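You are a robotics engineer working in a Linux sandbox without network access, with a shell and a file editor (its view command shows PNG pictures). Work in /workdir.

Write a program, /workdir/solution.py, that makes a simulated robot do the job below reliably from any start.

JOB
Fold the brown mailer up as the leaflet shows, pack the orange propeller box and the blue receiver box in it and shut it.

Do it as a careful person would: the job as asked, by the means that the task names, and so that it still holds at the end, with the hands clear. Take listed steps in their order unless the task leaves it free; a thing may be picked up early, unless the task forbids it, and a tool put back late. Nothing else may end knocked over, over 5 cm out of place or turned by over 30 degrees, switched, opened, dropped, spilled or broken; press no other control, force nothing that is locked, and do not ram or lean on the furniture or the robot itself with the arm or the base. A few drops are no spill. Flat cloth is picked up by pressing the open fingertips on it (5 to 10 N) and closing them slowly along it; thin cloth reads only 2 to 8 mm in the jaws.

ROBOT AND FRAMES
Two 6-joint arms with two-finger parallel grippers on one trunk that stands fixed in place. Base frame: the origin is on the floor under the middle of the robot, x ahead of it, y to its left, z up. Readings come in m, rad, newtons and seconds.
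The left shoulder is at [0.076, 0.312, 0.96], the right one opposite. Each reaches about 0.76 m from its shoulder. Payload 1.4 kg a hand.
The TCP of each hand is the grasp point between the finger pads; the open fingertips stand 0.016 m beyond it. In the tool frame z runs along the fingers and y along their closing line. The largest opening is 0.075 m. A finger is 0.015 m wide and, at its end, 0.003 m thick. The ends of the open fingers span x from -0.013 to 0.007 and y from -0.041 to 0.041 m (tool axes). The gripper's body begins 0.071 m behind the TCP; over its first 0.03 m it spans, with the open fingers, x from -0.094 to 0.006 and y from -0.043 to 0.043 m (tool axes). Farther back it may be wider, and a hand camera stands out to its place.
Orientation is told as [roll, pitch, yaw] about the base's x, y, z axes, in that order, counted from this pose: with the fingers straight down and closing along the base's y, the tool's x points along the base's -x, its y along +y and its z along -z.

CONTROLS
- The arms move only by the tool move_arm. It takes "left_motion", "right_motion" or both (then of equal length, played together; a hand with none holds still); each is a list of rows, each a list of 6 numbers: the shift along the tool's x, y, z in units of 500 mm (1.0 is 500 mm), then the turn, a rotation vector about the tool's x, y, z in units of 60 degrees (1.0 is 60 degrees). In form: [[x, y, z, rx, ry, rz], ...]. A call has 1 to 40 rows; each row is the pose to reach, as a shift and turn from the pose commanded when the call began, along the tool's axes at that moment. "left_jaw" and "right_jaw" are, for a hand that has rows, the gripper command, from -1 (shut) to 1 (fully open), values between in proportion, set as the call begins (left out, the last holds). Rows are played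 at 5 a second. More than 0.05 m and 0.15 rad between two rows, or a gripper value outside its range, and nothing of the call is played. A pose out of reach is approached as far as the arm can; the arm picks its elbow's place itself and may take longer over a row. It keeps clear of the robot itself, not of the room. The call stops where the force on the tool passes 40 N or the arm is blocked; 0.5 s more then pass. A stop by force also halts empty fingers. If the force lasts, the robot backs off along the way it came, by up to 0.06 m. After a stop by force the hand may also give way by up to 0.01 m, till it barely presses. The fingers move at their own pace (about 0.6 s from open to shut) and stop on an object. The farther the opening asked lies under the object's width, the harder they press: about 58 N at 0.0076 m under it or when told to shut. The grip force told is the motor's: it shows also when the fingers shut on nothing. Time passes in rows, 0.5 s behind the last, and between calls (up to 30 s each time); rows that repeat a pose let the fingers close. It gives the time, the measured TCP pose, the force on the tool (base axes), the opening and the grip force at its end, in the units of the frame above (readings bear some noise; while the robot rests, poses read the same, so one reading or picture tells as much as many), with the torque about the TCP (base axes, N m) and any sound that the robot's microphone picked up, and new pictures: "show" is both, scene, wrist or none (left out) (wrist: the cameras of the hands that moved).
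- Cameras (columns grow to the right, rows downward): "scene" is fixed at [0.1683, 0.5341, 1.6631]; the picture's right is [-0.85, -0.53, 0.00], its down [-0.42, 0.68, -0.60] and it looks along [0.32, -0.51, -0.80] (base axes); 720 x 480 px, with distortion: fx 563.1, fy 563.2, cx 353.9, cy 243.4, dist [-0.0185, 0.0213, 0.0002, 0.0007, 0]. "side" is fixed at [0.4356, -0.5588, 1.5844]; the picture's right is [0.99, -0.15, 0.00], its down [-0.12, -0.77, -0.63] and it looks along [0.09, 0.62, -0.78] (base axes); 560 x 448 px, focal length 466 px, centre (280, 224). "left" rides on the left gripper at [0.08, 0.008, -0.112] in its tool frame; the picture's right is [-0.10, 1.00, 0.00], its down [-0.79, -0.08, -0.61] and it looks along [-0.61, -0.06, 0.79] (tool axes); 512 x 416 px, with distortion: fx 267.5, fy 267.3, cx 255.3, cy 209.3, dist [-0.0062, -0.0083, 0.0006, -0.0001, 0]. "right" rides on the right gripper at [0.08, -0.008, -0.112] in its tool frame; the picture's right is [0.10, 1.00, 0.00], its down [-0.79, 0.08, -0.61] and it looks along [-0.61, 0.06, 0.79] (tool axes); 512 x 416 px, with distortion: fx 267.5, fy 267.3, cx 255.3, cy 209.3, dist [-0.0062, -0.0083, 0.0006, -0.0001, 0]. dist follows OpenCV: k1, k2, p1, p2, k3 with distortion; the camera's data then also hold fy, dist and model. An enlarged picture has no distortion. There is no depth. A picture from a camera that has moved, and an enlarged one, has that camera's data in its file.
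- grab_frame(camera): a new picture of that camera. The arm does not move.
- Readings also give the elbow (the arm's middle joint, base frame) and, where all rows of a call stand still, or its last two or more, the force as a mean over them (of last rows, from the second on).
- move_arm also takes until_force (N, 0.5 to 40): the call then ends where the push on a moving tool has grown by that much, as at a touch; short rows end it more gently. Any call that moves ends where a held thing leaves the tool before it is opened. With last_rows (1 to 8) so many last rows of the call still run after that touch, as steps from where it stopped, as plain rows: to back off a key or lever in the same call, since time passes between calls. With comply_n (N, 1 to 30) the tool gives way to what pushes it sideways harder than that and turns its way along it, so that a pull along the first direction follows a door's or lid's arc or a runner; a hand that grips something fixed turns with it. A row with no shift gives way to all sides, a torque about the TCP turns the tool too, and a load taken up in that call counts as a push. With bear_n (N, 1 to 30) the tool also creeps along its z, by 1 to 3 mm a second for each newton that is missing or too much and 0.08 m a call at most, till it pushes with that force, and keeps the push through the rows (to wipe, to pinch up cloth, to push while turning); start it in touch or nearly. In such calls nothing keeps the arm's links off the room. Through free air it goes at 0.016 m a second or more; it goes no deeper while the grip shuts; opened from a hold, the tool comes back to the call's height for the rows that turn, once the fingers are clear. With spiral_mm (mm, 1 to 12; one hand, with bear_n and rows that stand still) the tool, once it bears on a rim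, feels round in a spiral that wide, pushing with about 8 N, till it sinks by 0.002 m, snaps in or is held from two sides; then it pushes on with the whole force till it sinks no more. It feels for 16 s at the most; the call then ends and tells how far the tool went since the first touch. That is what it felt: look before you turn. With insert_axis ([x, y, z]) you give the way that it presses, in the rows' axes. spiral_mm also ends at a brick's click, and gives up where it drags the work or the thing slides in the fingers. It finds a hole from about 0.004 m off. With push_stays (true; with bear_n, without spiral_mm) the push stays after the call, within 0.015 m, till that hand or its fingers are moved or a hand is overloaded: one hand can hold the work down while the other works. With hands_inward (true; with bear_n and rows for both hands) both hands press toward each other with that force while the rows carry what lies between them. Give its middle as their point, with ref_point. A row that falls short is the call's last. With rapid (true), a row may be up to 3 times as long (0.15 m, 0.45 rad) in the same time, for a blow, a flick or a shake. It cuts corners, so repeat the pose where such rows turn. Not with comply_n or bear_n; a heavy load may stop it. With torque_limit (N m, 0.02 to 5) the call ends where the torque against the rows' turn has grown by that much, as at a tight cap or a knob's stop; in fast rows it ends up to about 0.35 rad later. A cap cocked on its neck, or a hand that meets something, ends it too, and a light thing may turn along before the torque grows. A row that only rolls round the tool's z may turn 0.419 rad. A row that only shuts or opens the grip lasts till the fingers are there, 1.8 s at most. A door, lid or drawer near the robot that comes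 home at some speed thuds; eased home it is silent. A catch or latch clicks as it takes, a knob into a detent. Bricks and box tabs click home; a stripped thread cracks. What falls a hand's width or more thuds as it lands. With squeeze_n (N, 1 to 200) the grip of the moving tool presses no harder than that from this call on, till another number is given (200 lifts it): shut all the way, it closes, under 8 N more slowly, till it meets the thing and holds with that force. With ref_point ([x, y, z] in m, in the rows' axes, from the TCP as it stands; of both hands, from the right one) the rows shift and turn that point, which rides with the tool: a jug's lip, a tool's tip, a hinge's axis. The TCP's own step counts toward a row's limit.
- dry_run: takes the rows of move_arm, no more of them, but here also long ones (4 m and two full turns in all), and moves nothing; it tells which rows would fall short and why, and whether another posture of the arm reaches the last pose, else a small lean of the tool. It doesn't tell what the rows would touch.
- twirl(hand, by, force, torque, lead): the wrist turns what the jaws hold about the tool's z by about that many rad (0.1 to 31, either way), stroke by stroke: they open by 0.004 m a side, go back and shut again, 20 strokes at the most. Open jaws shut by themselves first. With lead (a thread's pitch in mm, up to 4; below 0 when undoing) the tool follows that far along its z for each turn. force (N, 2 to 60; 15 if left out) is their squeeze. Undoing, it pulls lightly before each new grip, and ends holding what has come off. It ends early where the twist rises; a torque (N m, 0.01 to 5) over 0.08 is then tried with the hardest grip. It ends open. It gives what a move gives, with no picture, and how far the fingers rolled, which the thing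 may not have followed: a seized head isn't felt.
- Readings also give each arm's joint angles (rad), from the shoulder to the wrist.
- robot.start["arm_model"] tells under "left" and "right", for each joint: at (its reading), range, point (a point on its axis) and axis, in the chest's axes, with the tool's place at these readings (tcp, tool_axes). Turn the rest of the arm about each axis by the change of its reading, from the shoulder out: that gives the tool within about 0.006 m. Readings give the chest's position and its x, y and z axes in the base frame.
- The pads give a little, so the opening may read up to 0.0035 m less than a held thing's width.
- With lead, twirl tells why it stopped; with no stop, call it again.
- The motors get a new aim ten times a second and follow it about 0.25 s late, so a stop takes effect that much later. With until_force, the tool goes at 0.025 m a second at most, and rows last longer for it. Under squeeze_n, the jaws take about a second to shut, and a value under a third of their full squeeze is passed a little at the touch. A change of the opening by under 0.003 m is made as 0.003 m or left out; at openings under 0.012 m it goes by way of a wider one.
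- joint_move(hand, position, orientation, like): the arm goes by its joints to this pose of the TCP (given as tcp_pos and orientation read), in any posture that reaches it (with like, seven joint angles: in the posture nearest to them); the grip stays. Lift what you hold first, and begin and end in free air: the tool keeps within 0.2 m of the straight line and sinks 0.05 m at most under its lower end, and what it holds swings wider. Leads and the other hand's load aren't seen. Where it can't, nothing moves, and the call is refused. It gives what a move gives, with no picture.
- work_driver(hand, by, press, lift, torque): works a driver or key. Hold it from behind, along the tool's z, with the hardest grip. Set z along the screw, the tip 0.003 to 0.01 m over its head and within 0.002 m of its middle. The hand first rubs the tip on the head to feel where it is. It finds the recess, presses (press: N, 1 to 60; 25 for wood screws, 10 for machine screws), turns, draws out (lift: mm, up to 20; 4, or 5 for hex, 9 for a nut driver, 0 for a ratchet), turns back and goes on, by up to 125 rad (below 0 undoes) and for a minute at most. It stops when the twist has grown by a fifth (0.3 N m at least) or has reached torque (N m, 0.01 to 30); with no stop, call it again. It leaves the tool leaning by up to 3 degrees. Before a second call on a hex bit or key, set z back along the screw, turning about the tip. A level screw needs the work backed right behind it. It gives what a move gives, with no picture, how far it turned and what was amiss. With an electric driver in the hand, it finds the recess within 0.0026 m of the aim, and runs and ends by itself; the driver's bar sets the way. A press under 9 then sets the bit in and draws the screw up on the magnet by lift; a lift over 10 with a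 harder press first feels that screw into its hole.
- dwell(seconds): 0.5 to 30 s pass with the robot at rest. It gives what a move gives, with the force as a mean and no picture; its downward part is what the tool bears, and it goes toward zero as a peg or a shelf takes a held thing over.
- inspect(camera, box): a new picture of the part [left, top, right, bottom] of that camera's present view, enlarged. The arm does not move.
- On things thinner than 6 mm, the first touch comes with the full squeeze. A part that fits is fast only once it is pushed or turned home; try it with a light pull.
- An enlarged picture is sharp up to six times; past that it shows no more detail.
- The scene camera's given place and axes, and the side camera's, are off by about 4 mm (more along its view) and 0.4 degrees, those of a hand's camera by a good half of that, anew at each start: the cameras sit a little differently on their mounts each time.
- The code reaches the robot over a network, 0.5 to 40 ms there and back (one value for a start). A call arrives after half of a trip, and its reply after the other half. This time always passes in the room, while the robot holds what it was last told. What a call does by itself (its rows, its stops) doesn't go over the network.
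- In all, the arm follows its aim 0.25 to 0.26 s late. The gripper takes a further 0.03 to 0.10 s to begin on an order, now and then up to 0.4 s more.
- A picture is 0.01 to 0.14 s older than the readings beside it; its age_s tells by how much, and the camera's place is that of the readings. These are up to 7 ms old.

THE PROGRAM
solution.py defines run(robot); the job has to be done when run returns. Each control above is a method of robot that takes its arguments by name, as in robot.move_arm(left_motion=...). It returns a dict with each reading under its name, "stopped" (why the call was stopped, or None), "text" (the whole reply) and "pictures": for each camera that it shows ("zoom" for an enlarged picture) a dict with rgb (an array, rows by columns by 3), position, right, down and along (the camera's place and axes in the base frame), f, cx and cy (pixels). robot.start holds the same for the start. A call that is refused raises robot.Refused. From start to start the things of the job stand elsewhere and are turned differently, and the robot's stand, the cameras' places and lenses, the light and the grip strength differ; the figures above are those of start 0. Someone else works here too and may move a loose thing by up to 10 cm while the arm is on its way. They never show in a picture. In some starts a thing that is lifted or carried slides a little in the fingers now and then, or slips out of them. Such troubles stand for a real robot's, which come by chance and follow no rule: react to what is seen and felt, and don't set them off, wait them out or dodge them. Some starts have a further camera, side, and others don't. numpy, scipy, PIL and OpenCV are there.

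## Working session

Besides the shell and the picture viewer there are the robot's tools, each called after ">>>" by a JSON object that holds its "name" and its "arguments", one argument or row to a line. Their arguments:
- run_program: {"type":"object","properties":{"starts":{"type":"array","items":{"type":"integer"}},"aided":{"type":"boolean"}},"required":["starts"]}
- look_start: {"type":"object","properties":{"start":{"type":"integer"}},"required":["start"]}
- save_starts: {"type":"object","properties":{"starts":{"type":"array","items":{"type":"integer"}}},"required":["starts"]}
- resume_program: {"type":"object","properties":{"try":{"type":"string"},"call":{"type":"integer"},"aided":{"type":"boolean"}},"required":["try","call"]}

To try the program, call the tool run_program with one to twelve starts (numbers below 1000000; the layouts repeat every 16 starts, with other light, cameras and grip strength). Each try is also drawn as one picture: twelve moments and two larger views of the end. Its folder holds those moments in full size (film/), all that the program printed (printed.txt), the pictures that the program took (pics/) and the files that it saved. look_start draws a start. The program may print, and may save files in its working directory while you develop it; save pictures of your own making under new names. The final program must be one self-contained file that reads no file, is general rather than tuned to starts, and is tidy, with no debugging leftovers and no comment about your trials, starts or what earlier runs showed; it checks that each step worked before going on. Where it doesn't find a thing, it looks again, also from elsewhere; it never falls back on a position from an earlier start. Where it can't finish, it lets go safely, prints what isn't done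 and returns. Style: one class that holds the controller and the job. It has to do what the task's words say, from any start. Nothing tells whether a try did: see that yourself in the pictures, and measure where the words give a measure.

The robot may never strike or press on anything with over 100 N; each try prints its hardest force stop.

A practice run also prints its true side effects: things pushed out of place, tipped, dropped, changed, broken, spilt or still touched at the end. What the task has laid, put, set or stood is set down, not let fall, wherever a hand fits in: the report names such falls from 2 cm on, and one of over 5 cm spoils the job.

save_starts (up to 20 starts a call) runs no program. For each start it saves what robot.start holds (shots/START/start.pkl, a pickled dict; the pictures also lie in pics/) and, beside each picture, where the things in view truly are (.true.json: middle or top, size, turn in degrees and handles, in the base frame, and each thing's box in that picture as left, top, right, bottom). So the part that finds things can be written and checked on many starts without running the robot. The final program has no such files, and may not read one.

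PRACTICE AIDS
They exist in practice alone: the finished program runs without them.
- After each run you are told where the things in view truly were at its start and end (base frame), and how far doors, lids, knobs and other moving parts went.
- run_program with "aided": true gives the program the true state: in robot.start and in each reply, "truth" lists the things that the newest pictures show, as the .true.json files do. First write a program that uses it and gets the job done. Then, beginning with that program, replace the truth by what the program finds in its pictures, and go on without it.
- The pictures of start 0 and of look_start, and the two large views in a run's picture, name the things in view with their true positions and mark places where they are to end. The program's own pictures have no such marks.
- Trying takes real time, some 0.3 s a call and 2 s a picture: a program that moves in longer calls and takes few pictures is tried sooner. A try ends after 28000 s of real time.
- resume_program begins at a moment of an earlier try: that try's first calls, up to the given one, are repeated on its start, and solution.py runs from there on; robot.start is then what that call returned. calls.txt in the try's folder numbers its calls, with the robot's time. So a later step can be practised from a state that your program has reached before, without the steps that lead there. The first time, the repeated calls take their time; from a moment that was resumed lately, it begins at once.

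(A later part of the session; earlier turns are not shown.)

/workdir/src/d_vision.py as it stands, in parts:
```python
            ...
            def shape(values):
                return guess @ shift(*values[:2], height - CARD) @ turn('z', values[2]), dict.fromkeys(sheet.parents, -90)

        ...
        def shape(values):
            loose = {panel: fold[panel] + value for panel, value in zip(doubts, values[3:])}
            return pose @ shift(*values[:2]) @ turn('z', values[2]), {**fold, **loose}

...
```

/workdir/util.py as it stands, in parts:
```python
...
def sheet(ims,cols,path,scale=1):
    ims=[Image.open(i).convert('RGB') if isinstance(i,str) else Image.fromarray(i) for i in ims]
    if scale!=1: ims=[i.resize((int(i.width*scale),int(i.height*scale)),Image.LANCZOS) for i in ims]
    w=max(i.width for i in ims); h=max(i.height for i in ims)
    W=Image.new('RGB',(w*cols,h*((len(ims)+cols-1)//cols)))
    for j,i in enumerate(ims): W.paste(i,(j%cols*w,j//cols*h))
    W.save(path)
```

View /workdir/v/a.png

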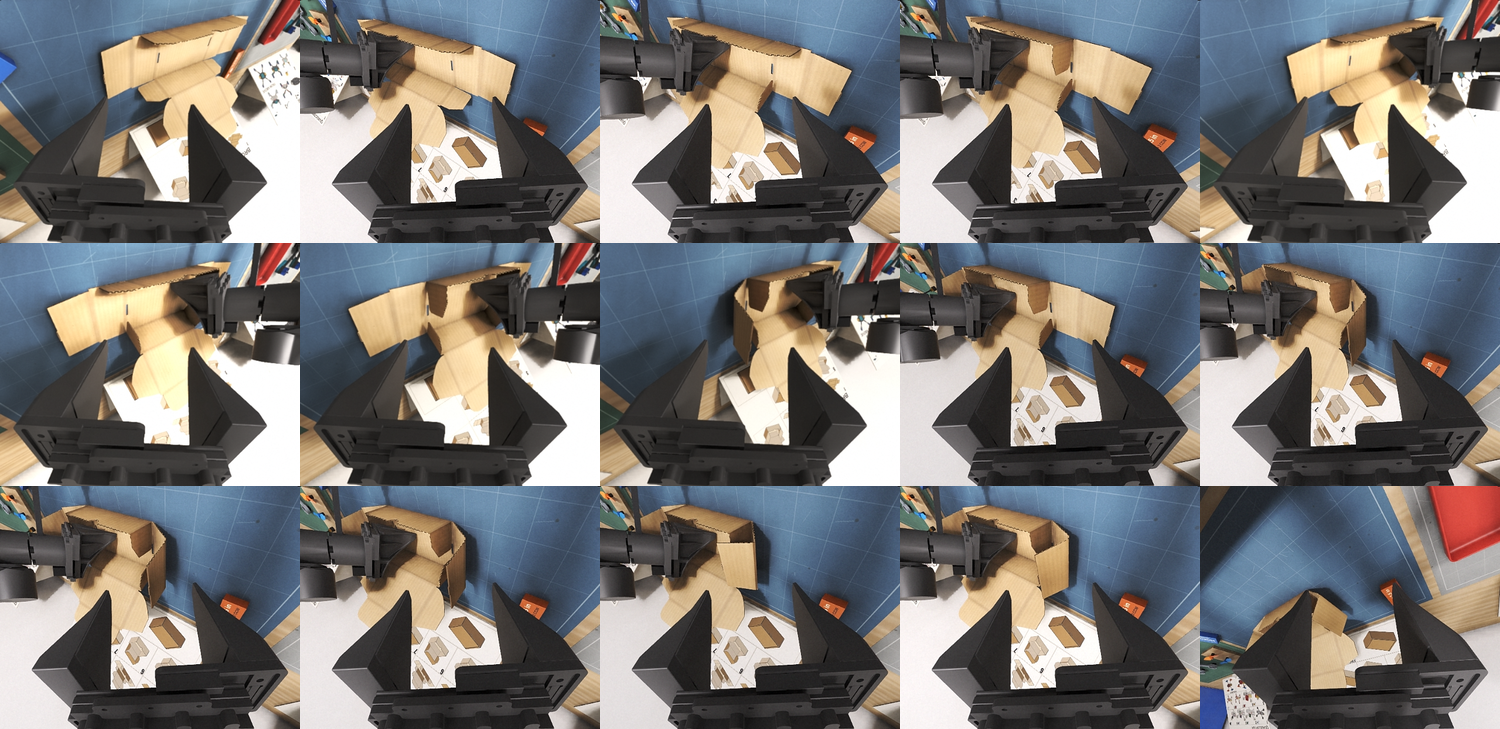

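```bash
cd /workdir && cat > /tmp/q.py <<'EOF'
import cv2,glob,numpy as np
from util import sheet
D='runs/109_start163/pics/'; ims=[]
for n in (558,579,599,610,663):
    im=cv2.imread(glob.glob(D+f'{n}_*.png')[0])[:,:,::-1]; ims.append(cv2.resize(im[20:220,130:330],(300,300),interpolation=cv2.INTER_CUBIC))
for k in (1,2):
  for n in (558,579,599,610,663):
    im=cv2.imread(glob.glob(D+f'{n+k}_*.png')[0])[:,:,::-1]; s=300/max(im.shape); im=cv2.resize(im,None,fx=s,fy=s,interpolation=cv2.INTER_AREA); o=np.zeros((300,300,3),np.uint8); o[:im.shape[0],:im.shape[1]]=im; ims.append(o)
sheet(ims,5,'v/a.png')
EOF
PYTHONPATH=. python /tmp/q.py
```

```text
Traceback (most recent call last):
  File "/tmp/q.py", line 1, in <module>
    import cv2,glob,numpy as np
ModuleNotFoundError: No module named 'cv2'
```

View /workdir/v/a.png

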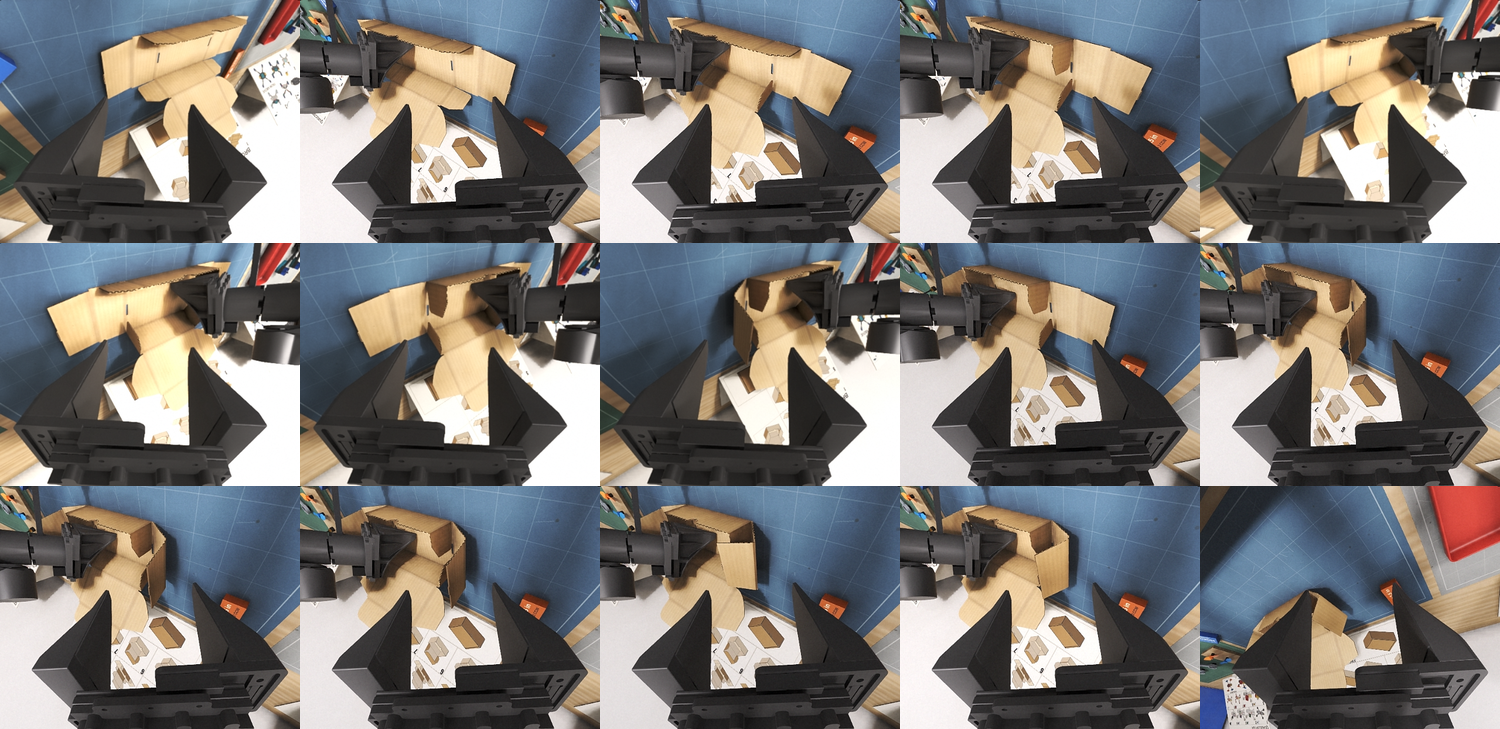

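```bash
cd /workdir && cat src/b_card.py | head -250 && cat t24.py
```

```text
def mailer_panels():
    """The blank as name: (parent, distance of the crease from the middle, heading away from the crease, outline)."""
    def whole(half):
        return half + [(-x, y) for x, y in half[::-1]]

    panels = {
        'floor': (None, 0, 0, whole([(86, -51), (86, 51)])),
        'front': ('floor', 51, -90, whole([(5.2, -99.2), (9.1, -103), (10.5, -108.2), (84, -108.2), (84, -51)])),
        'back': ('floor', 51, 90, whole([(84, 51), (84, 108)])),
        'lid': ('back', 108, 90, whole([(78, 108), (78, 207.7)])),
        'tuck': ('lid', 207.7, 90, whole([(74, 207.7), (74, 238), (72.3, 247), (67.5, 254), (60.5, 259), (52, 260.5)]))}
    ear = [(83.4, 53), (127, 53), (130.5, 57), (130.5, 91.5), (106, 106), (83.4, 107)]
    wing = [(77.4, 110), (92, 114), (100, 120), (110, 130), (120, 142.5), (127, 154), (127, 187), (77.4, 204.5)]
    for end, sign, away in (('left ', -1, 180), ('right ', 1, 0)):
        for name, parent, crease, outline in (
                ('front ear', 'front', 83.4, [(x, -y) for x, y in ear[::-1]]),
                ('back ear', 'back', 83.4, ear),
                ('outer', 'floor', 86, [(86, -52), (142.8, -52), (142.8, 52), (86, 52)]),
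                ('top', end + 'outer', 142.8, [(142.8, -49.3), (147.5, -49.3), (147.5, 49.3), (142.8, 49.3)]),
                ('inner', end + 'top', 147.5, [(147.5, -49.3), (203.6, -46.3), (203.6, 46.3), (147.5, 49.3)]),
                ('wing', 'lid', 77.4, wing)):
            panels[end + name] = (parent, crease, away, [(sign * x, y) for x, y in outline[::sign]])
    return panels


def box_panels(size):
    """A small box as a sheet of the same kind: its top, with four sides to be folded down."""
    x, y, height = size / [2, 2, 1] - CARD / 2
    panels = {'top': (None, 0, 0, [(x, -y), (x, y), (-x, y), (-x, -y)])}
    for away, near, half in ((0, x, y), (90, y, x), (180, x, y), (270, y, x)):
        side = [(near, -half, 0), (near + height, -half, 0), (near + height, half, 0), (near, half, 0)]
        panels[away] = ('top', near, away, apply(turn('z', away), side)[:, :2])
    return panels


def make_sheet(panels):
    """A foldable sheet: its creases, a map of its panels at 1 mm, and close-set points along their outlines."""
    creases = {name: turn('z', away) @ shift(distance) for name, (_, distance, away, _) in panels.items()}
    chart, rings, cut, hinged = np.full((600, 600), -1, np.int32), [], [], []
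    for number, (name, (parent, *_, corners)) in enumerate(panels.items()):
        corners = np.c_[corners, np.zeros(len(corners))]
        cv2.fillPoly(chart, [np.round(corners[:, :2] + 300).astype(np.int32)], number)
        ring = np.vstack([np.linspace(a, b, 1 + int(np.linalg.norm(b - a) / 7), endpoint=False)
                          for a, b in zip(corners, np.roll(corners, -1, 0))])
        middles = (ring + np.roll(ring, -1, 0)) / 2
        on = {other: np.abs(apply(inv(creases[other]), middles)[:, 0]) < 0.7
              for other in panels if panels[other][0] == name or parent and other == name}
        rings.append(ring)
        cut.append(~np.any(list(on.values()), 0))
        hinged.append(on.get(name, np.zeros(len(ring), bool)))
    rows = np.split(np.arange(sum(map(len, rings))), np.cumsum([len(ring) for ring in rings])[:-1])
    return SimpleNamespace(
        parents={name: panel[0] for name, panel in panels.items()}, creases={name: (c, inv(c)) for name, c in creases.items()},
        chart=chart, points=np.vstack(rings), rows=rows, following=np.concatenate([np.roll(row, -1) for row in rows]),
        panel=np.repeat(np.arange(len(rows)), [len(row) for row in rows]), cut=np.concatenate(cut), hinged=np.concatenate(hinged))


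BLANK = make_sheet(mailer_panels())
FLAT = dict.fromkeys(BLANK.parents, 0.0)
BOXES = {'orange': np.array([110.0, 38, 17]), 'blue': np.array([66.0, 46, 17])}
BOX_SHEETS = {name: make_sheet(box_panels(size)) for name, size in BOXES.items()}


def panel_frames(fold, sheet=BLANK):
    """For each panel, the pose that takes its middle plane from the flat sheet to its place at these fold angles."""
    frames = {}
    for name, parent in sheet.parents.items():
        crease, back = sheet.creases[name]
        frames[name] = frames[parent] @ crease @ turn('y', -fold[name]) @ back if parent else shift(z=CARD / 2)
    return frames


def make_view(picture):
    """A picture without distortion as logarithmic brightness and hues, with its lens and its camera's given pose."""
    focal, centre = np.array([picture['f'], picture.get('fy', picture['f'])]), np.array([picture['cx'], picture['cy']])
    lens = np.array([[focal[0], 0, centre[0]], [0, focal[1], centre[1]], [0, 0, 1]])
    maps = cv2.initUndistortRectifyMap(lens, np.array(picture.get('dist', [0.0] * 5), float), None, lens,
                                       picture['rgb'].shape[1::-1], cv2.CV_32FC1)
    rgb = cv2.remap(picture['rgb'].astype(np.float32), *maps, cv2.INTER_LINEAR, borderMode=cv2.BORDER_REPLICATE)
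    red, green, blue = np.log(cv2.GaussianBlur(rgb, (0, 0), 0.7) + 12).transpose(2, 0, 1)
    pose = shift(*np.array(picture['position']) * 1000 - [0, 0, TABLE_HEIGHT])
    pose[:3, :3] = Rotation.from_matrix(np.c_[picture['right'], picture['down'], picture['along']]).as_matrix()
    return SimpleNamespace(focal=focal, centre=centre, given=pose, pose=pose, free=np.ones(red.shape, np.float32),
                           light=(red + green + blue) / 3, warmth=red - blue - 0.05, green=green - (red + blue) / 2)


def project(view, points):
    local = (np.asarray(points, float) - view.pose[:3, 3]) @ view.pose[:3, :3]
    return local[..., :2] / np.maximum(local[..., 2:], 20) * view.focal + view.centre


def on_table(view, pixels, height=0.0):
    """Where the rays through the pixels meet a level plane."""
    rays = np.insert((pixels - view.centre) / view.focal, 2, 1, -1) @ view.pose[:3, :3].T
    return view.pose[:3, 3] + rays * (height - view.pose[2, 3]) / np.minimum(rays[..., 2:], -1e-3)


def sample(image, pixels):
    grid = pixels.astype(np.float32).reshape(-1, pixels.shape[-2], 2)
    return cv2.remap(image, grid, None, cv2.INTER_LINEAR).reshape(pixels.shape[:-1])


def plan(views, feature, height=0.0):
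    """The views' mean of a feature over the table, as seen from above; zero where none of them sees it."""
    points, total, weights = np.insert(PLAN, 2, height, -1), 0, 0.05
    for view in views:
        pixels = project(view, points)
        weight = sample(view.free, pixels)
        total, weights = total + weight * sample(feature(view), pixels), weights + weight
    return (total / weights).astype(np.float32)


def search(image, outline, border, step):
    """The pose at which an outline (a map at 1 mm) is best filled, and its border best left empty, in a plan image; and
    how well, up to 1."""
    outline = np.uint8(outline)
    ring = cv2.dilate(outline, np.ones((2 * border + 1,) * 2)) - outline
    weights = (outline / outline.sum() - ring / ring.sum()).astype(np.float32) * 8
    span = np.arange(-1, 1.01, 1 / np.ceil(np.hypot(*np.argwhere(ring).T - 300).max() / 4))
    offsets = np.stack(np.meshgrid(*[span * (len(span) - 1) * 2] * 2, indexing='ij'), -1)
    best = -1, None
    for yaw in range(0, 360, step):
        template = sample(weights, offsets @ turn('z', yaw)[:2, :2] + 300)
        _, score, _, (column, row) = cv2.minMaxLoc(cv2.filter2D(image, -1, template, borderType=cv2.BORDER_CONSTANT))
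        best = max(best, (score, shift(*PLAN[row, column]) @ turn('z', yaw)), key=lambda choice: choice[0])
    return best[::-1]


def colour_of(thing, view, on_card=False):
    """How much each pixel has the colour of the mailer, the mat or a box, from -1 to 1. The blue box is bluer than the mat,
    and the orange one redder than card, which is itself redder in the shade and in warm light."""
    red_over_green, green_over_blue = view.warmth / 2 - view.green, view.warmth / 2 + view.green
    mat = np.minimum((-view.warmth - 0.15) / 0.08, (0.03 - green_over_blue) / 0.05)
    card = np.interp(np.exp(view.light), [90, 145], [0.48, 0.36] if on_card else [0.46, 0.22])
    margins = {'mailer': [view.warmth / 0.25],
               'mat': [mat],
               'blue': [(np.median(np.append(green_over_blue[mat > 0], -0.17)) - green_over_blue - 0.125) / 0.08],
               'orange': [(red_over_green - card) / 0.08, (green_over_blue - 0.4) / 0.12]}
    return np.clip(np.min(margins[thing], 0), -1, 1)


def finger_apex(image, guess):
    """The topmost point of the dark finger near a pixel."""
    left, top = np.round(guess).astype(int) - 20
    patch = cv2.resize(image[top:top + 44, left:left + 41], None, fx=4, fy=4, interpolation=cv2.INTER_CUBIC)
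    labels = cv2.connectedComponents(np.uint8(patch < np.percentile(patch, [3, 55]).mean()))[1]
    rows, columns = np.nonzero(labels == np.bincount(labels[labels > 0]).argmax())
    end = rows < rows.min() + 16
    return np.array([columns[end].mean() - 1.5, rows.min() - 2]) / 4 + [left, top]


def draw(view, sheet, pose, fold):
    """The outlines of a folded sheet in a view: their corners' pixels, and for the pieces between them the middle, the
    outward direction and a weight, which is zero where no edge would show."""
    frames = pose @ np.array(list(panel_frames(fold, sheet).values()))
    turns, places = frames[:, :3, :3], frames[:, :3, 3]
    eyes = np.einsum('fji,fj->fi', turns, view.pose[:3, 3] - places)
    facing = np.sign(eyes[:, 2])
    points = sheet.points + np.outer(facing[sheet.panel], [0, 0, CARD / 2])
    points = np.einsum('nij,nj->ni', turns[sheet.panel], points) + places[sheet.panel]
    local = ((points + points[sheet.following]) / 2 - places[:, None]) @ turns
    behind, pieces = np.nonzero(local[..., 2] * facing[:, None] < -CARD)
    eye, end = eyes[behind], local[behind, pieces]
    hits = np.clip(eye[:, :2] + (end - eye)[:, :2] * eye[:, 2:] / (eye - end)[:, 2:] + 300.5, 0, 599).astype(int)
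    shown = sheet.cut | sheet.hinged & (np.abs([fold[name] for name in sheet.parents]) > 35)[sheet.panel]
    shown[pieces[sheet.chart[hits[:, 1], hits[:, 0]] == behind]] = False
    corners = project(view, points)
    way, middles = corners[sheet.following] - corners, (corners[sheet.following] + corners) / 2
    length = np.hypot(*way.T) + 1e-6
    outward = way[:, ::-1] * [-1, 1] * (facing[sheet.panel] / length)[:, None]
    return corners, middles, outward, shown * np.minimum(length / 6, 1) * (sample(view.free, middles) > 0.99)


def track(views, sheet, shape, doubt, pairs=()):
    """Fit a sheet to the views. `shape` gives its pose and fold angles from values that are expected to lie within `doubt`
    of zero; `pairs` of them are also tried against each other. Each view's `match` image tells how much a pixel speaks
    for the sheet (1) or against it (-1).
    Returns the values, their information matrix, the share of the outline that was found, and a score by which fits to
    the same views compare."""
    def coarse_score(values):
        score = -0.3 * np.sum((values / doubt) ** 2)
        for view, (cover, edges) in zip(views, maps):
            corners, middles, outward, weight = draw(view, sheet, *shape(values))
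            mask = np.zeros(cover.shape, np.uint8)
            for row in sheet.rows:
                cv2.fillPoly(mask, [np.clip(corners[row] * 4 - 6, -3e4, 3e4).astype(np.int32)], 1, shift=4)
            column, row = (np.round(middles[weight > 0]) // 2).astype(int).T
            slant = np.round(np.arctan2(*outward[weight > 0].T[::-1]) * 8 / np.pi).astype(int) % 8
            crowd = np.maximum(1 - cdist(middles[weight > 0], middles[weight > 0]) / 9, 0) @ weight[weight > 0]
            score += cover[mask > 0].sum() + weight[weight > 0] / np.maximum(crowd / 1.5, 1) @ edges[slant, row, column]
        return score

    def coarse_maps(view):
        slopes = np.array([[cv2.Sobel(image, -1, *order) / 4 for order in ((1, 0), (0, 1))] for image in (view.light, view.warmth)])
        across = np.array([np.linalg.norm(slopes[:, 0] * cos(slant) + slopes[:, 1] * sin(slant), axis=0)
                           for slant in np.arange(8) * 22.5])
        edges = np.minimum(np.maximum(across - np.roll(across, 4, 0), 0) / 0.16, 1).astype(np.float32)
        edges = [cv2.GaussianBlur(cv2.dilate(edge, np.ones((3, 3))), (0, 0), 1.6)[::2, ::2] - 0.3 for edge in edges]
        return cv2.blur(view.match * view.free, (4, 4))[2::4, 2::4] / 6, np.array(edges)

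    def find_edges(view, values, reach):
        _, middles, outward, weight = draw(view, sheet, *shape(values))
        steps = np.arange(-reach - 2.5, reach + 2.6, 0.5)
        lines = middles[:, None] + outward[:, None] * steps[:, None]
        light, warmth, match, free = (sample(image, lines) for image in (view.light, view.warmth, view.colour, view.free))
        strength = np.hypot(light[:, 7:-3] - light[:, 3:-7], warmth[:, 7:-3] - warmth[:, 3:-7])
        strength *= (match[:, :-10] > 0.25) * (free[:, 10:] > 0.99)
        steps = steps[5:-5]
        best = (np.minimum(strength, 0.3 + strength / 5) * np.exp(-0.5 * (steps / reach) ** 2)).argmax(1)
        near = strength ** 4 * (np.abs(steps - steps[best, None]) < 1.6)
        offset = near @ steps / (near.sum(1) + 1e-12)
        clearness = np.clip((strength[np.arange(len(best)), best] - 0.05) / 0.15, 0, 1)
        return middles + outward * offset[:, None], outward, weight, clearness

    def misses(values):
        return np.concatenate([((draw(view, sheet, *shape(values))[1] - pixels) * outward).sum(1)
                               for view, (pixels, outward, *_) in zip(views, found)])

    maps, values, units = [coarse_maps(view) for view in views], np.zeros(len(doubt)), np.eye(len(doubt))
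    ways = [*(units * doubt), *((units[a] - units[b]) * min(doubt[a], doubt[b]) for a, b in pairs)]
    for span, count in ((2.5, 13), (1.2, 9), (0.5, 7), (0.2, 7)):
        for way in ways:
            if span * way.max() > 3.2:
                values = max((values + way * step for step in np.linspace(-span, span, count)), key=coarse_score)
    for reach in (9, 6, 4, 3, 2, 2):
        found = [find_edges(view, values, reach) for view in views]
        weight, strength = (np.concatenate([edges[k] for edges in found]) for k in (2, 3))
        miss = misses(values)
        slope = np.array([misses(values + 0.05 * unit) - miss for unit in units]).T / 0.05
        step = np.zeros(len(doubt))
        for _ in range(5):
            trust = weight * strength / (1 + ((miss + slope @ step) / (reach / 3)) ** 2) / 4
            information = slope.T * trust @ slope + np.diag(doubt ** -2.0)
            step = -np.linalg.solve(information, slope.T @ (trust * miss) + values / doubt ** 2)
        values = values + step
    share = 4 * trust.sum() / (weight.sum() + 10)
    return SimpleNamespace(values=values, information=information, found=share, score=coarse_score(values))


exec(open('rp.py').read())
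class Rep:
    Refused=Exception
    def __init__(s,run):
        s.D=f'runs/{run}/pics/'; s.files=sorted(glob.glob(s.D+'*.png')); s.n=0; s.truth={}
        s.pics={f.split('_')[-1][:-4]:loadpic(f) for f in s.files if f.split('/')[-1].startswith('000_')}
        s.files=[f for f in s.files if not f.split('/')[-1].startswith('000_')]
SEAT=None
def setpose(j,h,given):
    P=given@inv(j.seat[h])@shift(z=-16)@turn('y',-180)
    j.reply[h+'_tcp_pos']=(P[:3,3]+[0,0,740])/1000; j.reply[h+'_orientation']=Rotation.from_matrix(P[:3,:3]).as_euler('xyz')
class R(MailerJob):
    def __init__(s,run):
        r=Rep(run); st=pickle.load(open('shots/0/start.pkl','rb')); MailerJob.__init__(s,SimpleNamespace(start=st)); s.robot=r; s.reply=dict(st)
        pictures={c:make_view(p) for c,p in r.pics.items()}
        s.fixed={c:v for c,v in pictures.items() if c not in SIDE}; s.skew={c:np.zeros(6) for c in pictures}; s.log=[]
    def travel(s,goals,jaws=None):
        for h,g in goals.items():
            s.aim[h]=g; s.command[h]=s.links(h,s.joints_for(h,g)[0])[-1]; setpose(s,h,s.command[h]@s.seat[h])
    def nxt(s,kind):
        f=s.robot.files.pop(0); assert kind in f,(kind,f); p=loadpic(f); v=make_view(p); v.rgb=p['rgb']; v.name=f.split('/')[-1][:-4]; return v
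    def note(s,kind,*a):
        if kind=='sight': s.log.append(a)
    def round(s):
        """replays one calibration round from the pictures as they come"""
        views=[]
        s.travel({h:s.parked(h) for h in SIDE})
        s.travel({hand: hand_pose([300, 330 * side, 165], 150 * side, 14) for hand, side in SIDE.items()})
        views=[s.mask_arms(c,s.nxt(c)) for c in s.fixed]
        ok=s.find_mat(views); s.mailer,score=search(plan(s.paint(views,'mailer'),lambda v:v.match),BLANK.chart>=0,16,4)
        print('mat',ok,s.mat.ravel(),'blank',s.mailer[:2,3],round(heading(s.mailer[:,0])),round(score,2))
        sights=[]; apexes={}; s.log=[]
        for hand in SIDE:
            s.travel({OTHER[hand]:s.parked(OTHER[hand])}); views=[]
            for k in range(11):
                v=s.nxt(hand); setpose(s,hand,v.given); views.append(s.mask_arms(hand,v))
                while s.robot.files and 'zoom' in s.robot.files[0]:
                    z=s.nxt('zoom'); c=min(s.fixed,key=lambda c:np.linalg.norm(s.fixed[c].given[:3,3]-z.given[:3,3])); sights.append(s.sight_blank(s.mask_arms(c,z)))
            sights+=map(s.sight_blank,views)
            view, backdrop = views[-1], np.percentile([np.exp(view.light) for view in views], 75, axis=0)
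            guesses = project(view, apply(s.tip(hand), FINGER_APEX * [[1, -1, 1], [1, 1, 1]]))
            apexes[hand] = (np.array([finger_apex(backdrop, guess) for guess in guesses]) - view.centre) / view.focal
        print(' '.join('%s:%.2f'%(v.name,f) for v,f,_ in s.log))
        s.sights=[x for x in sights if x]; s.apexes=apexes
        a=s.adjust(s.sights,apexes); print('agree',a,[sum(v.camera==h for v,*_ in s.sights) for h in SIDE])
        print(' '.join('%s:%.0f'%(v.name,np.linalg.norm(w@untwist(inv(s.camera_pose(v.camera,v.given)@seen)@s.mailer))) for v,seen,w in s.sights))
if __name__=='__main__' and len(sys.argv)>1:
    j=R(sys.argv[1]); j.round()
    ims=[cv2.resize(v.rgb,(256,208)) for v,_,_ in j.log]
    for im,(v,f,_) in zip(ims,j.log): cv2.putText(im,'%s %.2f'%(v.name,f),(2,14),0,.5,(255,255,0),1)
    csheet(ims,6,f'v/{sys.argv[1][-3:]}.png')
    j.round()
```

```bash
cd /workdir && cat src/d_vision.py
```

```text
    # ---------------------------------------------------------------- seeing

    def camera_pose(self, camera, given):
        if camera in SIDE:
            given = self.true_pose(camera, given @ inv(self.seat[camera])) @ self.seat[camera]
        return given @ twist(self.skew[camera])

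    def mask_arms(self, camera, view):
        view.camera, view.pose, view.free = camera, self.camera_pose(camera, view.given), np.ones_like(view.light)
        for hand in SIDE:
            pose, width = self.tip(hand), self.opening(hand)
            if hand == camera:
                view.free[int(0.72 * len(view.free)):] = 0
                for side in (1, -1):
                    corners = project(view, apply(pose, (FINGER_HULL + [0, width / 2, 0]) * [1, side, 1]))
                    cv2.fillConvexPoly(view.free, cv2.convexHull(corners.astype(np.int32)), 0)
                continue
            balls = np.vstack([self.balls(hand, pose, width), self.upper_arm(hand, pose)])
            depths = (balls[:, :3] - view.pose[:3, 3]) @ view.pose[:3, 2]
            for pixel, radius, depth in zip(project(view, balls[:, :3]), balls[:, 3] + 9, depths):
                if depth > radius:
                    cv2.circle(view.free, pixel.astype(int).tolist(), int(radius * view.focal[0] / depth), 0, -1)
        return view

    def outline(self):
        frames = panel_frames(self.fold).values()
        return [apply(self.mailer @ frame, BLANK.points[row[::2]]) for frame, row in zip(frames, BLANK.rows)]

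    def in_sight(self, camera):
        """The share of the mailer that no arm hides from a fixed camera."""
        view = self.mask_arms(camera, self.fixed[camera])
        return sample(view.free, project(view, np.vstack(self.outline()))).mean()

    def see(self, camera, margin=None):
        """A new view. With a margin, that of a fixed camera is enlarged to the mailer and so much around it."""
        if margin and camera in self.fixed:
            view, points = self.fixed[camera], np.vstack(self.outline())
            pixels = np.vstack([project(view, points + margin * step) for step in np.vstack([np.eye(3), -np.eye(3)])])
            box = np.clip([pixels.min(0), pixels.max(0)], 0, view.free.shape[::-1]).astype(int)
            if np.ptp(box, axis=0).min() > 40:
                reply = self.robot.inspect(camera=camera, box=box.ravel().tolist())
                return self.mask_arms(camera, make_view(reply['pictures']['zoom']))
        return self.mask_arms(camera, make_view(self.robot.grab_frame(camera=camera)['pictures'][camera]))

    def paint(self, views, thing, on_card=False):
        """Prepare the views for tracking a thing. The wood around the mat has the colour of the card, so it tells nothing."""
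        for view in views:
            view.colour = view.match = colour_of(thing, view, on_card)
            if thing == 'mailer':
                behind = on_table(view, np.dstack(np.indices(view.free.shape)[::-1]))[..., :2]
                on_mat = ((behind > self.mat[0] + 8) & (behind < self.mat[1] - 8)).all(-1)
                view.match = np.where(on_mat, view.colour, np.minimum(view.colour, 0))
            else:
                size = int(8 * view.focal[0] / view.pose[2, 3]) | 1
                view.colour = view.match = cv2.morphologyEx(view.colour, cv2.MORPH_CLOSE, np.ones((size, size)))
        return views

    def vantages(self):
        """Bring the hands to one place after another from which the table can be seen."""
        for x, y, camera in ((300, 330, 150), (390, 190, 170), (330, 400, 180), (420, 260, 120)):
            goals = {hand: hand_pose([x, y * side, 165], camera * side, 14) for hand, side in SIDE.items()}
            self.travel(goals, dict.fromkeys(SIDE, 75))
            yield

    def find_mat(self, views):
        """Find the rectangle of the mat's size that is bluest just within its edge and least so around it."""
        blue, cells = plan(views, lambda view: colour_of('mat', view)), MAT_SIZE[::-1] // 4
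        inner, whole, outer = (cv2.boxFilter(blue, -1, (cells + grow).tolist(), normalize=False, borderType=cv2.BORDER_CONSTANT)
                               for grow in (-8, 0, 8))
        _, contrast, _, (column, row) = cv2.minMaxLoc((2 * whole - inner - outer) / (8 * cells.sum()))
        self.mat = PLAN[row, column] + np.outer([-0.5, 0.5], MAT_SIZE)
        return contrast > 0.5

    def find_blank(self):
        """Find the mat and the flat blank with the fixed cameras."""
        views = []
        for _ in self.vantages():
            views += [self.see(camera) for camera in self.fixed]
            if self.find_mat(views):
                self.mailer, score = search(plan(self.paint(views, 'mailer'), lambda view: view.match), BLANK.chart >= 0, 16, 4)
                if score > 0.5:
                    self.seen_at = self.mailer
                    return
        raise RuntimeError('the flat mailer is not to be seen')

    def find_box(self, name, views):
        """Look for a box in each view, and try what each suggests against them all. Returns the share of its outline that
        was found."""
        def suggestion(view):
            image = plan([view], lambda view: view.match, height)
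            image[((PLAN < self.mat[0] - 100) | (PLAN > self.mat[1] + 100)).any(-1)] = -1
            return search(image, sheet.chart == 0, 12, 10)

        def fit(guess):
            def shape(values):
                return guess @ shift(*values[:2], height - CARD) @ turn('z', values[2]), dict.fromkeys(sheet.parents, -90)

            result = track(views, sheet, shape, np.array([8, 8, 8.0]))
            result.pose = shift(z=CARD - height) @ shape(result.values)[0]
            return result

        sheet, height = BOX_SHEETS[name], BOXES[name][2]
        guesses = [guess for guess, score in map(suggestion, self.paint(views, name)) if score > 0.33]
        if not guesses:
            return 0
        best = max((fit(guess @ turn('z', swing)) for guess in guesses for swing in (0, 90)), key=lambda result: result.score)
        self.box[name] = best.pose
        self.note('box', name, best.score, best.found)
        return best.found

    def locate(self, name):
        if not any(self.find_box(name, [self.see(camera) for camera in self.skew]) > 0.17 for _ in self.vantages()):
            raise RuntimeError(f'the {name} box is not to be seen')

    def expect(self, panel, angle, doubt, failed=None):
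        """Note the angle that a step should have left a crease at, and the angle if it has failed."""
        self.fold[panel], self.doubt[panel] = angle, doubt
        if failed is not None:
            self.otherwise[panel] = failed

    def fit_mailer(self, views, pose, fold, stray, doubts):
        def shape(values):
            loose = {panel: fold[panel] + value for panel, value in zip(doubts, values[3:])}
            return pose @ shift(*values[:2]) @ turn('z', values[2]), {**fold, **loose}

        index = {panel: 3 + number for number, panel in enumerate(doubts)}
        pairs = [(index[BLANK.parents[panel]], index[panel]) for panel in index
                 if BLANK.parents[panel] in index and not panel.endswith(('ear', 'wing'))]
        fit = track(views, BLANK, shape, np.array([stray, stray, stray / 2.5, *doubts.values()]), pairs)
        fit.pose, fit.fold = shape(fit.values)
        return fit

    def look(self, *hands, stray=8, shaded=0.0):
        """Measure the mailer's pose and its loose creases with the fixed cameras and those of these hands. The share of its
        edges that must be found is less by the share that is `shaded`."""
        def best(poses, stray):
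            fits = [self.fit_mailer(views, pose, fold, stray, self.doubt) for pose in poses for fold in folds]
            return max(fits, key=lambda fit: fit.score)

        def take_views(margin):
            return self.paint([self.see(camera, margin) for camera in (*hands, *self.fixed)
                               if camera in SIDE or self.in_sight(camera) > 0.2], 'mailer')

        twofold = max(abs(self.fold[panel] - self.otherwise[panel]) for panel in FLAT) > 6
        folds = [self.fold, self.otherwise] if twofold else [self.fold]
        views = take_views(3 * stray + 10)
        fit = best([self.mailer], stray)
        self.note('look', views, stray, fit)
        if fit.found + shaded < 0.38 or np.hypot(*fit.values[:2]) > 2.5 * stray:
            views = take_views(150)
            self.mailer = best([self.mailer, self.seen_at], 45).pose
            views = take_views(40)
            fit = best([self.mailer, fit.pose], 8)
            self.note('look', views, 45, fit)
        if fit.found + shaded < self.least_found:
            raise InterruptedError('the mailer is not to be seen')
        self.mailer = self.seen_at = fit.pose
        self.fold, self.otherwise, self.doubt = fit.fold, dict(fit.fold), dict.fromkeys(self.doubt, 4.0)
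        return views

    def stand_by(self, *hands, out=60, height=30):
        """Bring the hands to their own sides of the mailer, where their cameras see it."""
        x, y = max(350, self.mailer[0, 3]), self.mailer[1, 3]
        goals = {hand: hand_pose([x, y + out * SIDE[hand], height], 180, 15, 38 * SIDE[hand]) @ shift(25, 0, -150)
                 for hand in hands}
        self.travel(goals, dict.fromkeys(hands, 75))

    def watch(self, *hands, stray=8, **place):
        self.stand_by(*hands, **place)
        return self.look(*hands, stray=stray)

    # ---------------------------------------------------------------- calibration

    def viewpoints(self, hand, count):
        """Poses from which a hand's camera sees the blank, with the joints spread as widely as they can be."""
        side, middle, obstacles = SIDE[hand], apply(self.mailer, [0, 48, 0]), self.obstacles([OTHER[hand]])
        poses = [hand_pose(middle + [x, y * side, 0], camera * side, lean, tilt) @ shift(25, 0, -back)
                 for x, y, back in ((-70, 0, 150), (-10, 70, 130), (-10, -20, 170)) for camera in range(60, 241, 30)
                 for lean in (-12, 12, 38) for tilt in (-42, -20, 0, 20, 42)]
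        poses = [pose for pose in poses if self.solve(hand, pose)[1] > 0.15 and self.gap(hand, pose, 75, obstacles) > 40]
        joints = np.array([self.solve(hand, pose)[0] for pose in poses]) * [2, 1.5, 1.5, 1, 1, 0.6]
        chosen = [joints[:, 5].argmin()]
        while len(chosen) < count:
            chosen.append(cdist(joints, joints[chosen]).min(1).argmax())
        return [poses[index] for index in sorted(chosen, key=lambda index: joints[index, 5])]

    def sight_blank(self, view):
        """The flat blank's pose before a camera, and the weights of that measurement; None if it is not clearly seen."""
        def shape(values):
            return self.mailer @ twist(values / scale), FLAT

        scale = np.repeat([1, 180 / np.pi], 3)
        fit = track(self.paint([view], 'mailer'), BLANK, shape, np.array([20, 20, 14, 2.5, 2.5, 4]))
        spread = (inv(fit.information) + np.diag(np.repeat([0.5, 0.15], 3) ** 2)) / np.outer(scale, scale)
        self.note('sight', view, fit.found, fit.values)
        return (view, inv(view.pose) @ shape(fit.values)[0], inv(np.linalg.cholesky(spread))) if fit.found > 0.35 else None

    def adjust(self, sights, apexes):
        """Fit the errors of both arms and all cameras to the sights of the blank. Returns the share that agrees."""
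        def take_on(values):
            values = values * doubt
            self.mailer = blank @ shift(*values[:2]) @ turn('z', values[2])
            self.error = dict(zip(SIDE, values[3:51].reshape(2, 24)))
            self.skew = dict(zip(self.skew, values[51:].reshape(-1, 6)))

        def misses(values):
            take_on(values)
            poses = [weights @ untwist(inv(self.camera_pose(view.camera, view.given) @ seen) @ self.mailer)
                     for view, seen, weights in sights]
            tips = [apply(inv(self.seat[hand] @ twist(self.skew[hand])), FINGER_APEX * [[1, -1, 1], [1, 1, 1]]) for hand in apexes]
            fingers = [tip[:, :2] / tip[:, 2:] - rays for tip, rays in zip(tips, apexes.values())]
            return np.r_[np.ravel(poses), np.ravel(fingers) / 0.002, values]

        arm = np.repeat([0.05, 0.01, 1.0, 0.005, 10, 0.02], [6, 6, 3, 3, 3, 3])
        cameras = [np.repeat([2.3, 0.0045] if camera in SIDE else [5, 0.008], 3) for camera in self.skew]
        blank, doubt = self.mailer, np.concatenate([[15, 15, 3], arm, arm, *cameras])
        values = np.zeros(len(doubt))
        for loss in ('soft_l1', 'cauchy'):
            values = least_squares(misses, values, loss=loss, f_scale=2.5, max_nfev=8).x
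        return np.mean(np.linalg.norm(misses(values)[:6 * len(sights)].reshape(-1, 6), axis=1) < 7)

    def calibrate(self):
        """Measure the arms and the cameras against the flat blank. Tells whether the measurements agree."""
        sights, apexes, clearest = [], {}, dict.fromkeys(self.fixed, 0.3)
        for hand in SIDE:
            self.park(OTHER[hand])
            views = []
            for pose in self.viewpoints(hand, 11):
                self.travel({hand: pose}, {hand: 75})
                views.append(self.see(hand))
                for camera in self.fixed:
                    if self.in_sight(camera) > clearest[camera] + 0.15:
                        clearest[camera] = self.in_sight(camera)
                        sights.append(self.sight_blank(self.see(camera, 45)))
            sights += map(self.sight_blank, views)
            view, backdrop = views[-1], np.percentile([np.exp(view.light) for view in views], 75, axis=0)
            guesses = project(view, apply(self.tip(hand), FINGER_APEX * [[1, -1, 1], [1, 1, 1]]))
            apexes[hand] = (np.array([finger_apex(backdrop, guess) for guess in guesses]) - view.centre) / view.focal
        sights = [sight for sight in sights if sight]
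        self.note('cal', sights, apexes)
        agreeing = self.adjust(sights, apexes)
        self.aim = {hand: self.true_pose(hand, self.command[hand]) for hand in SIDE}
        return agreeing > 0.8 and min(sum(view.camera == hand for view, *_ in sights) for hand in SIDE) >= 7
```

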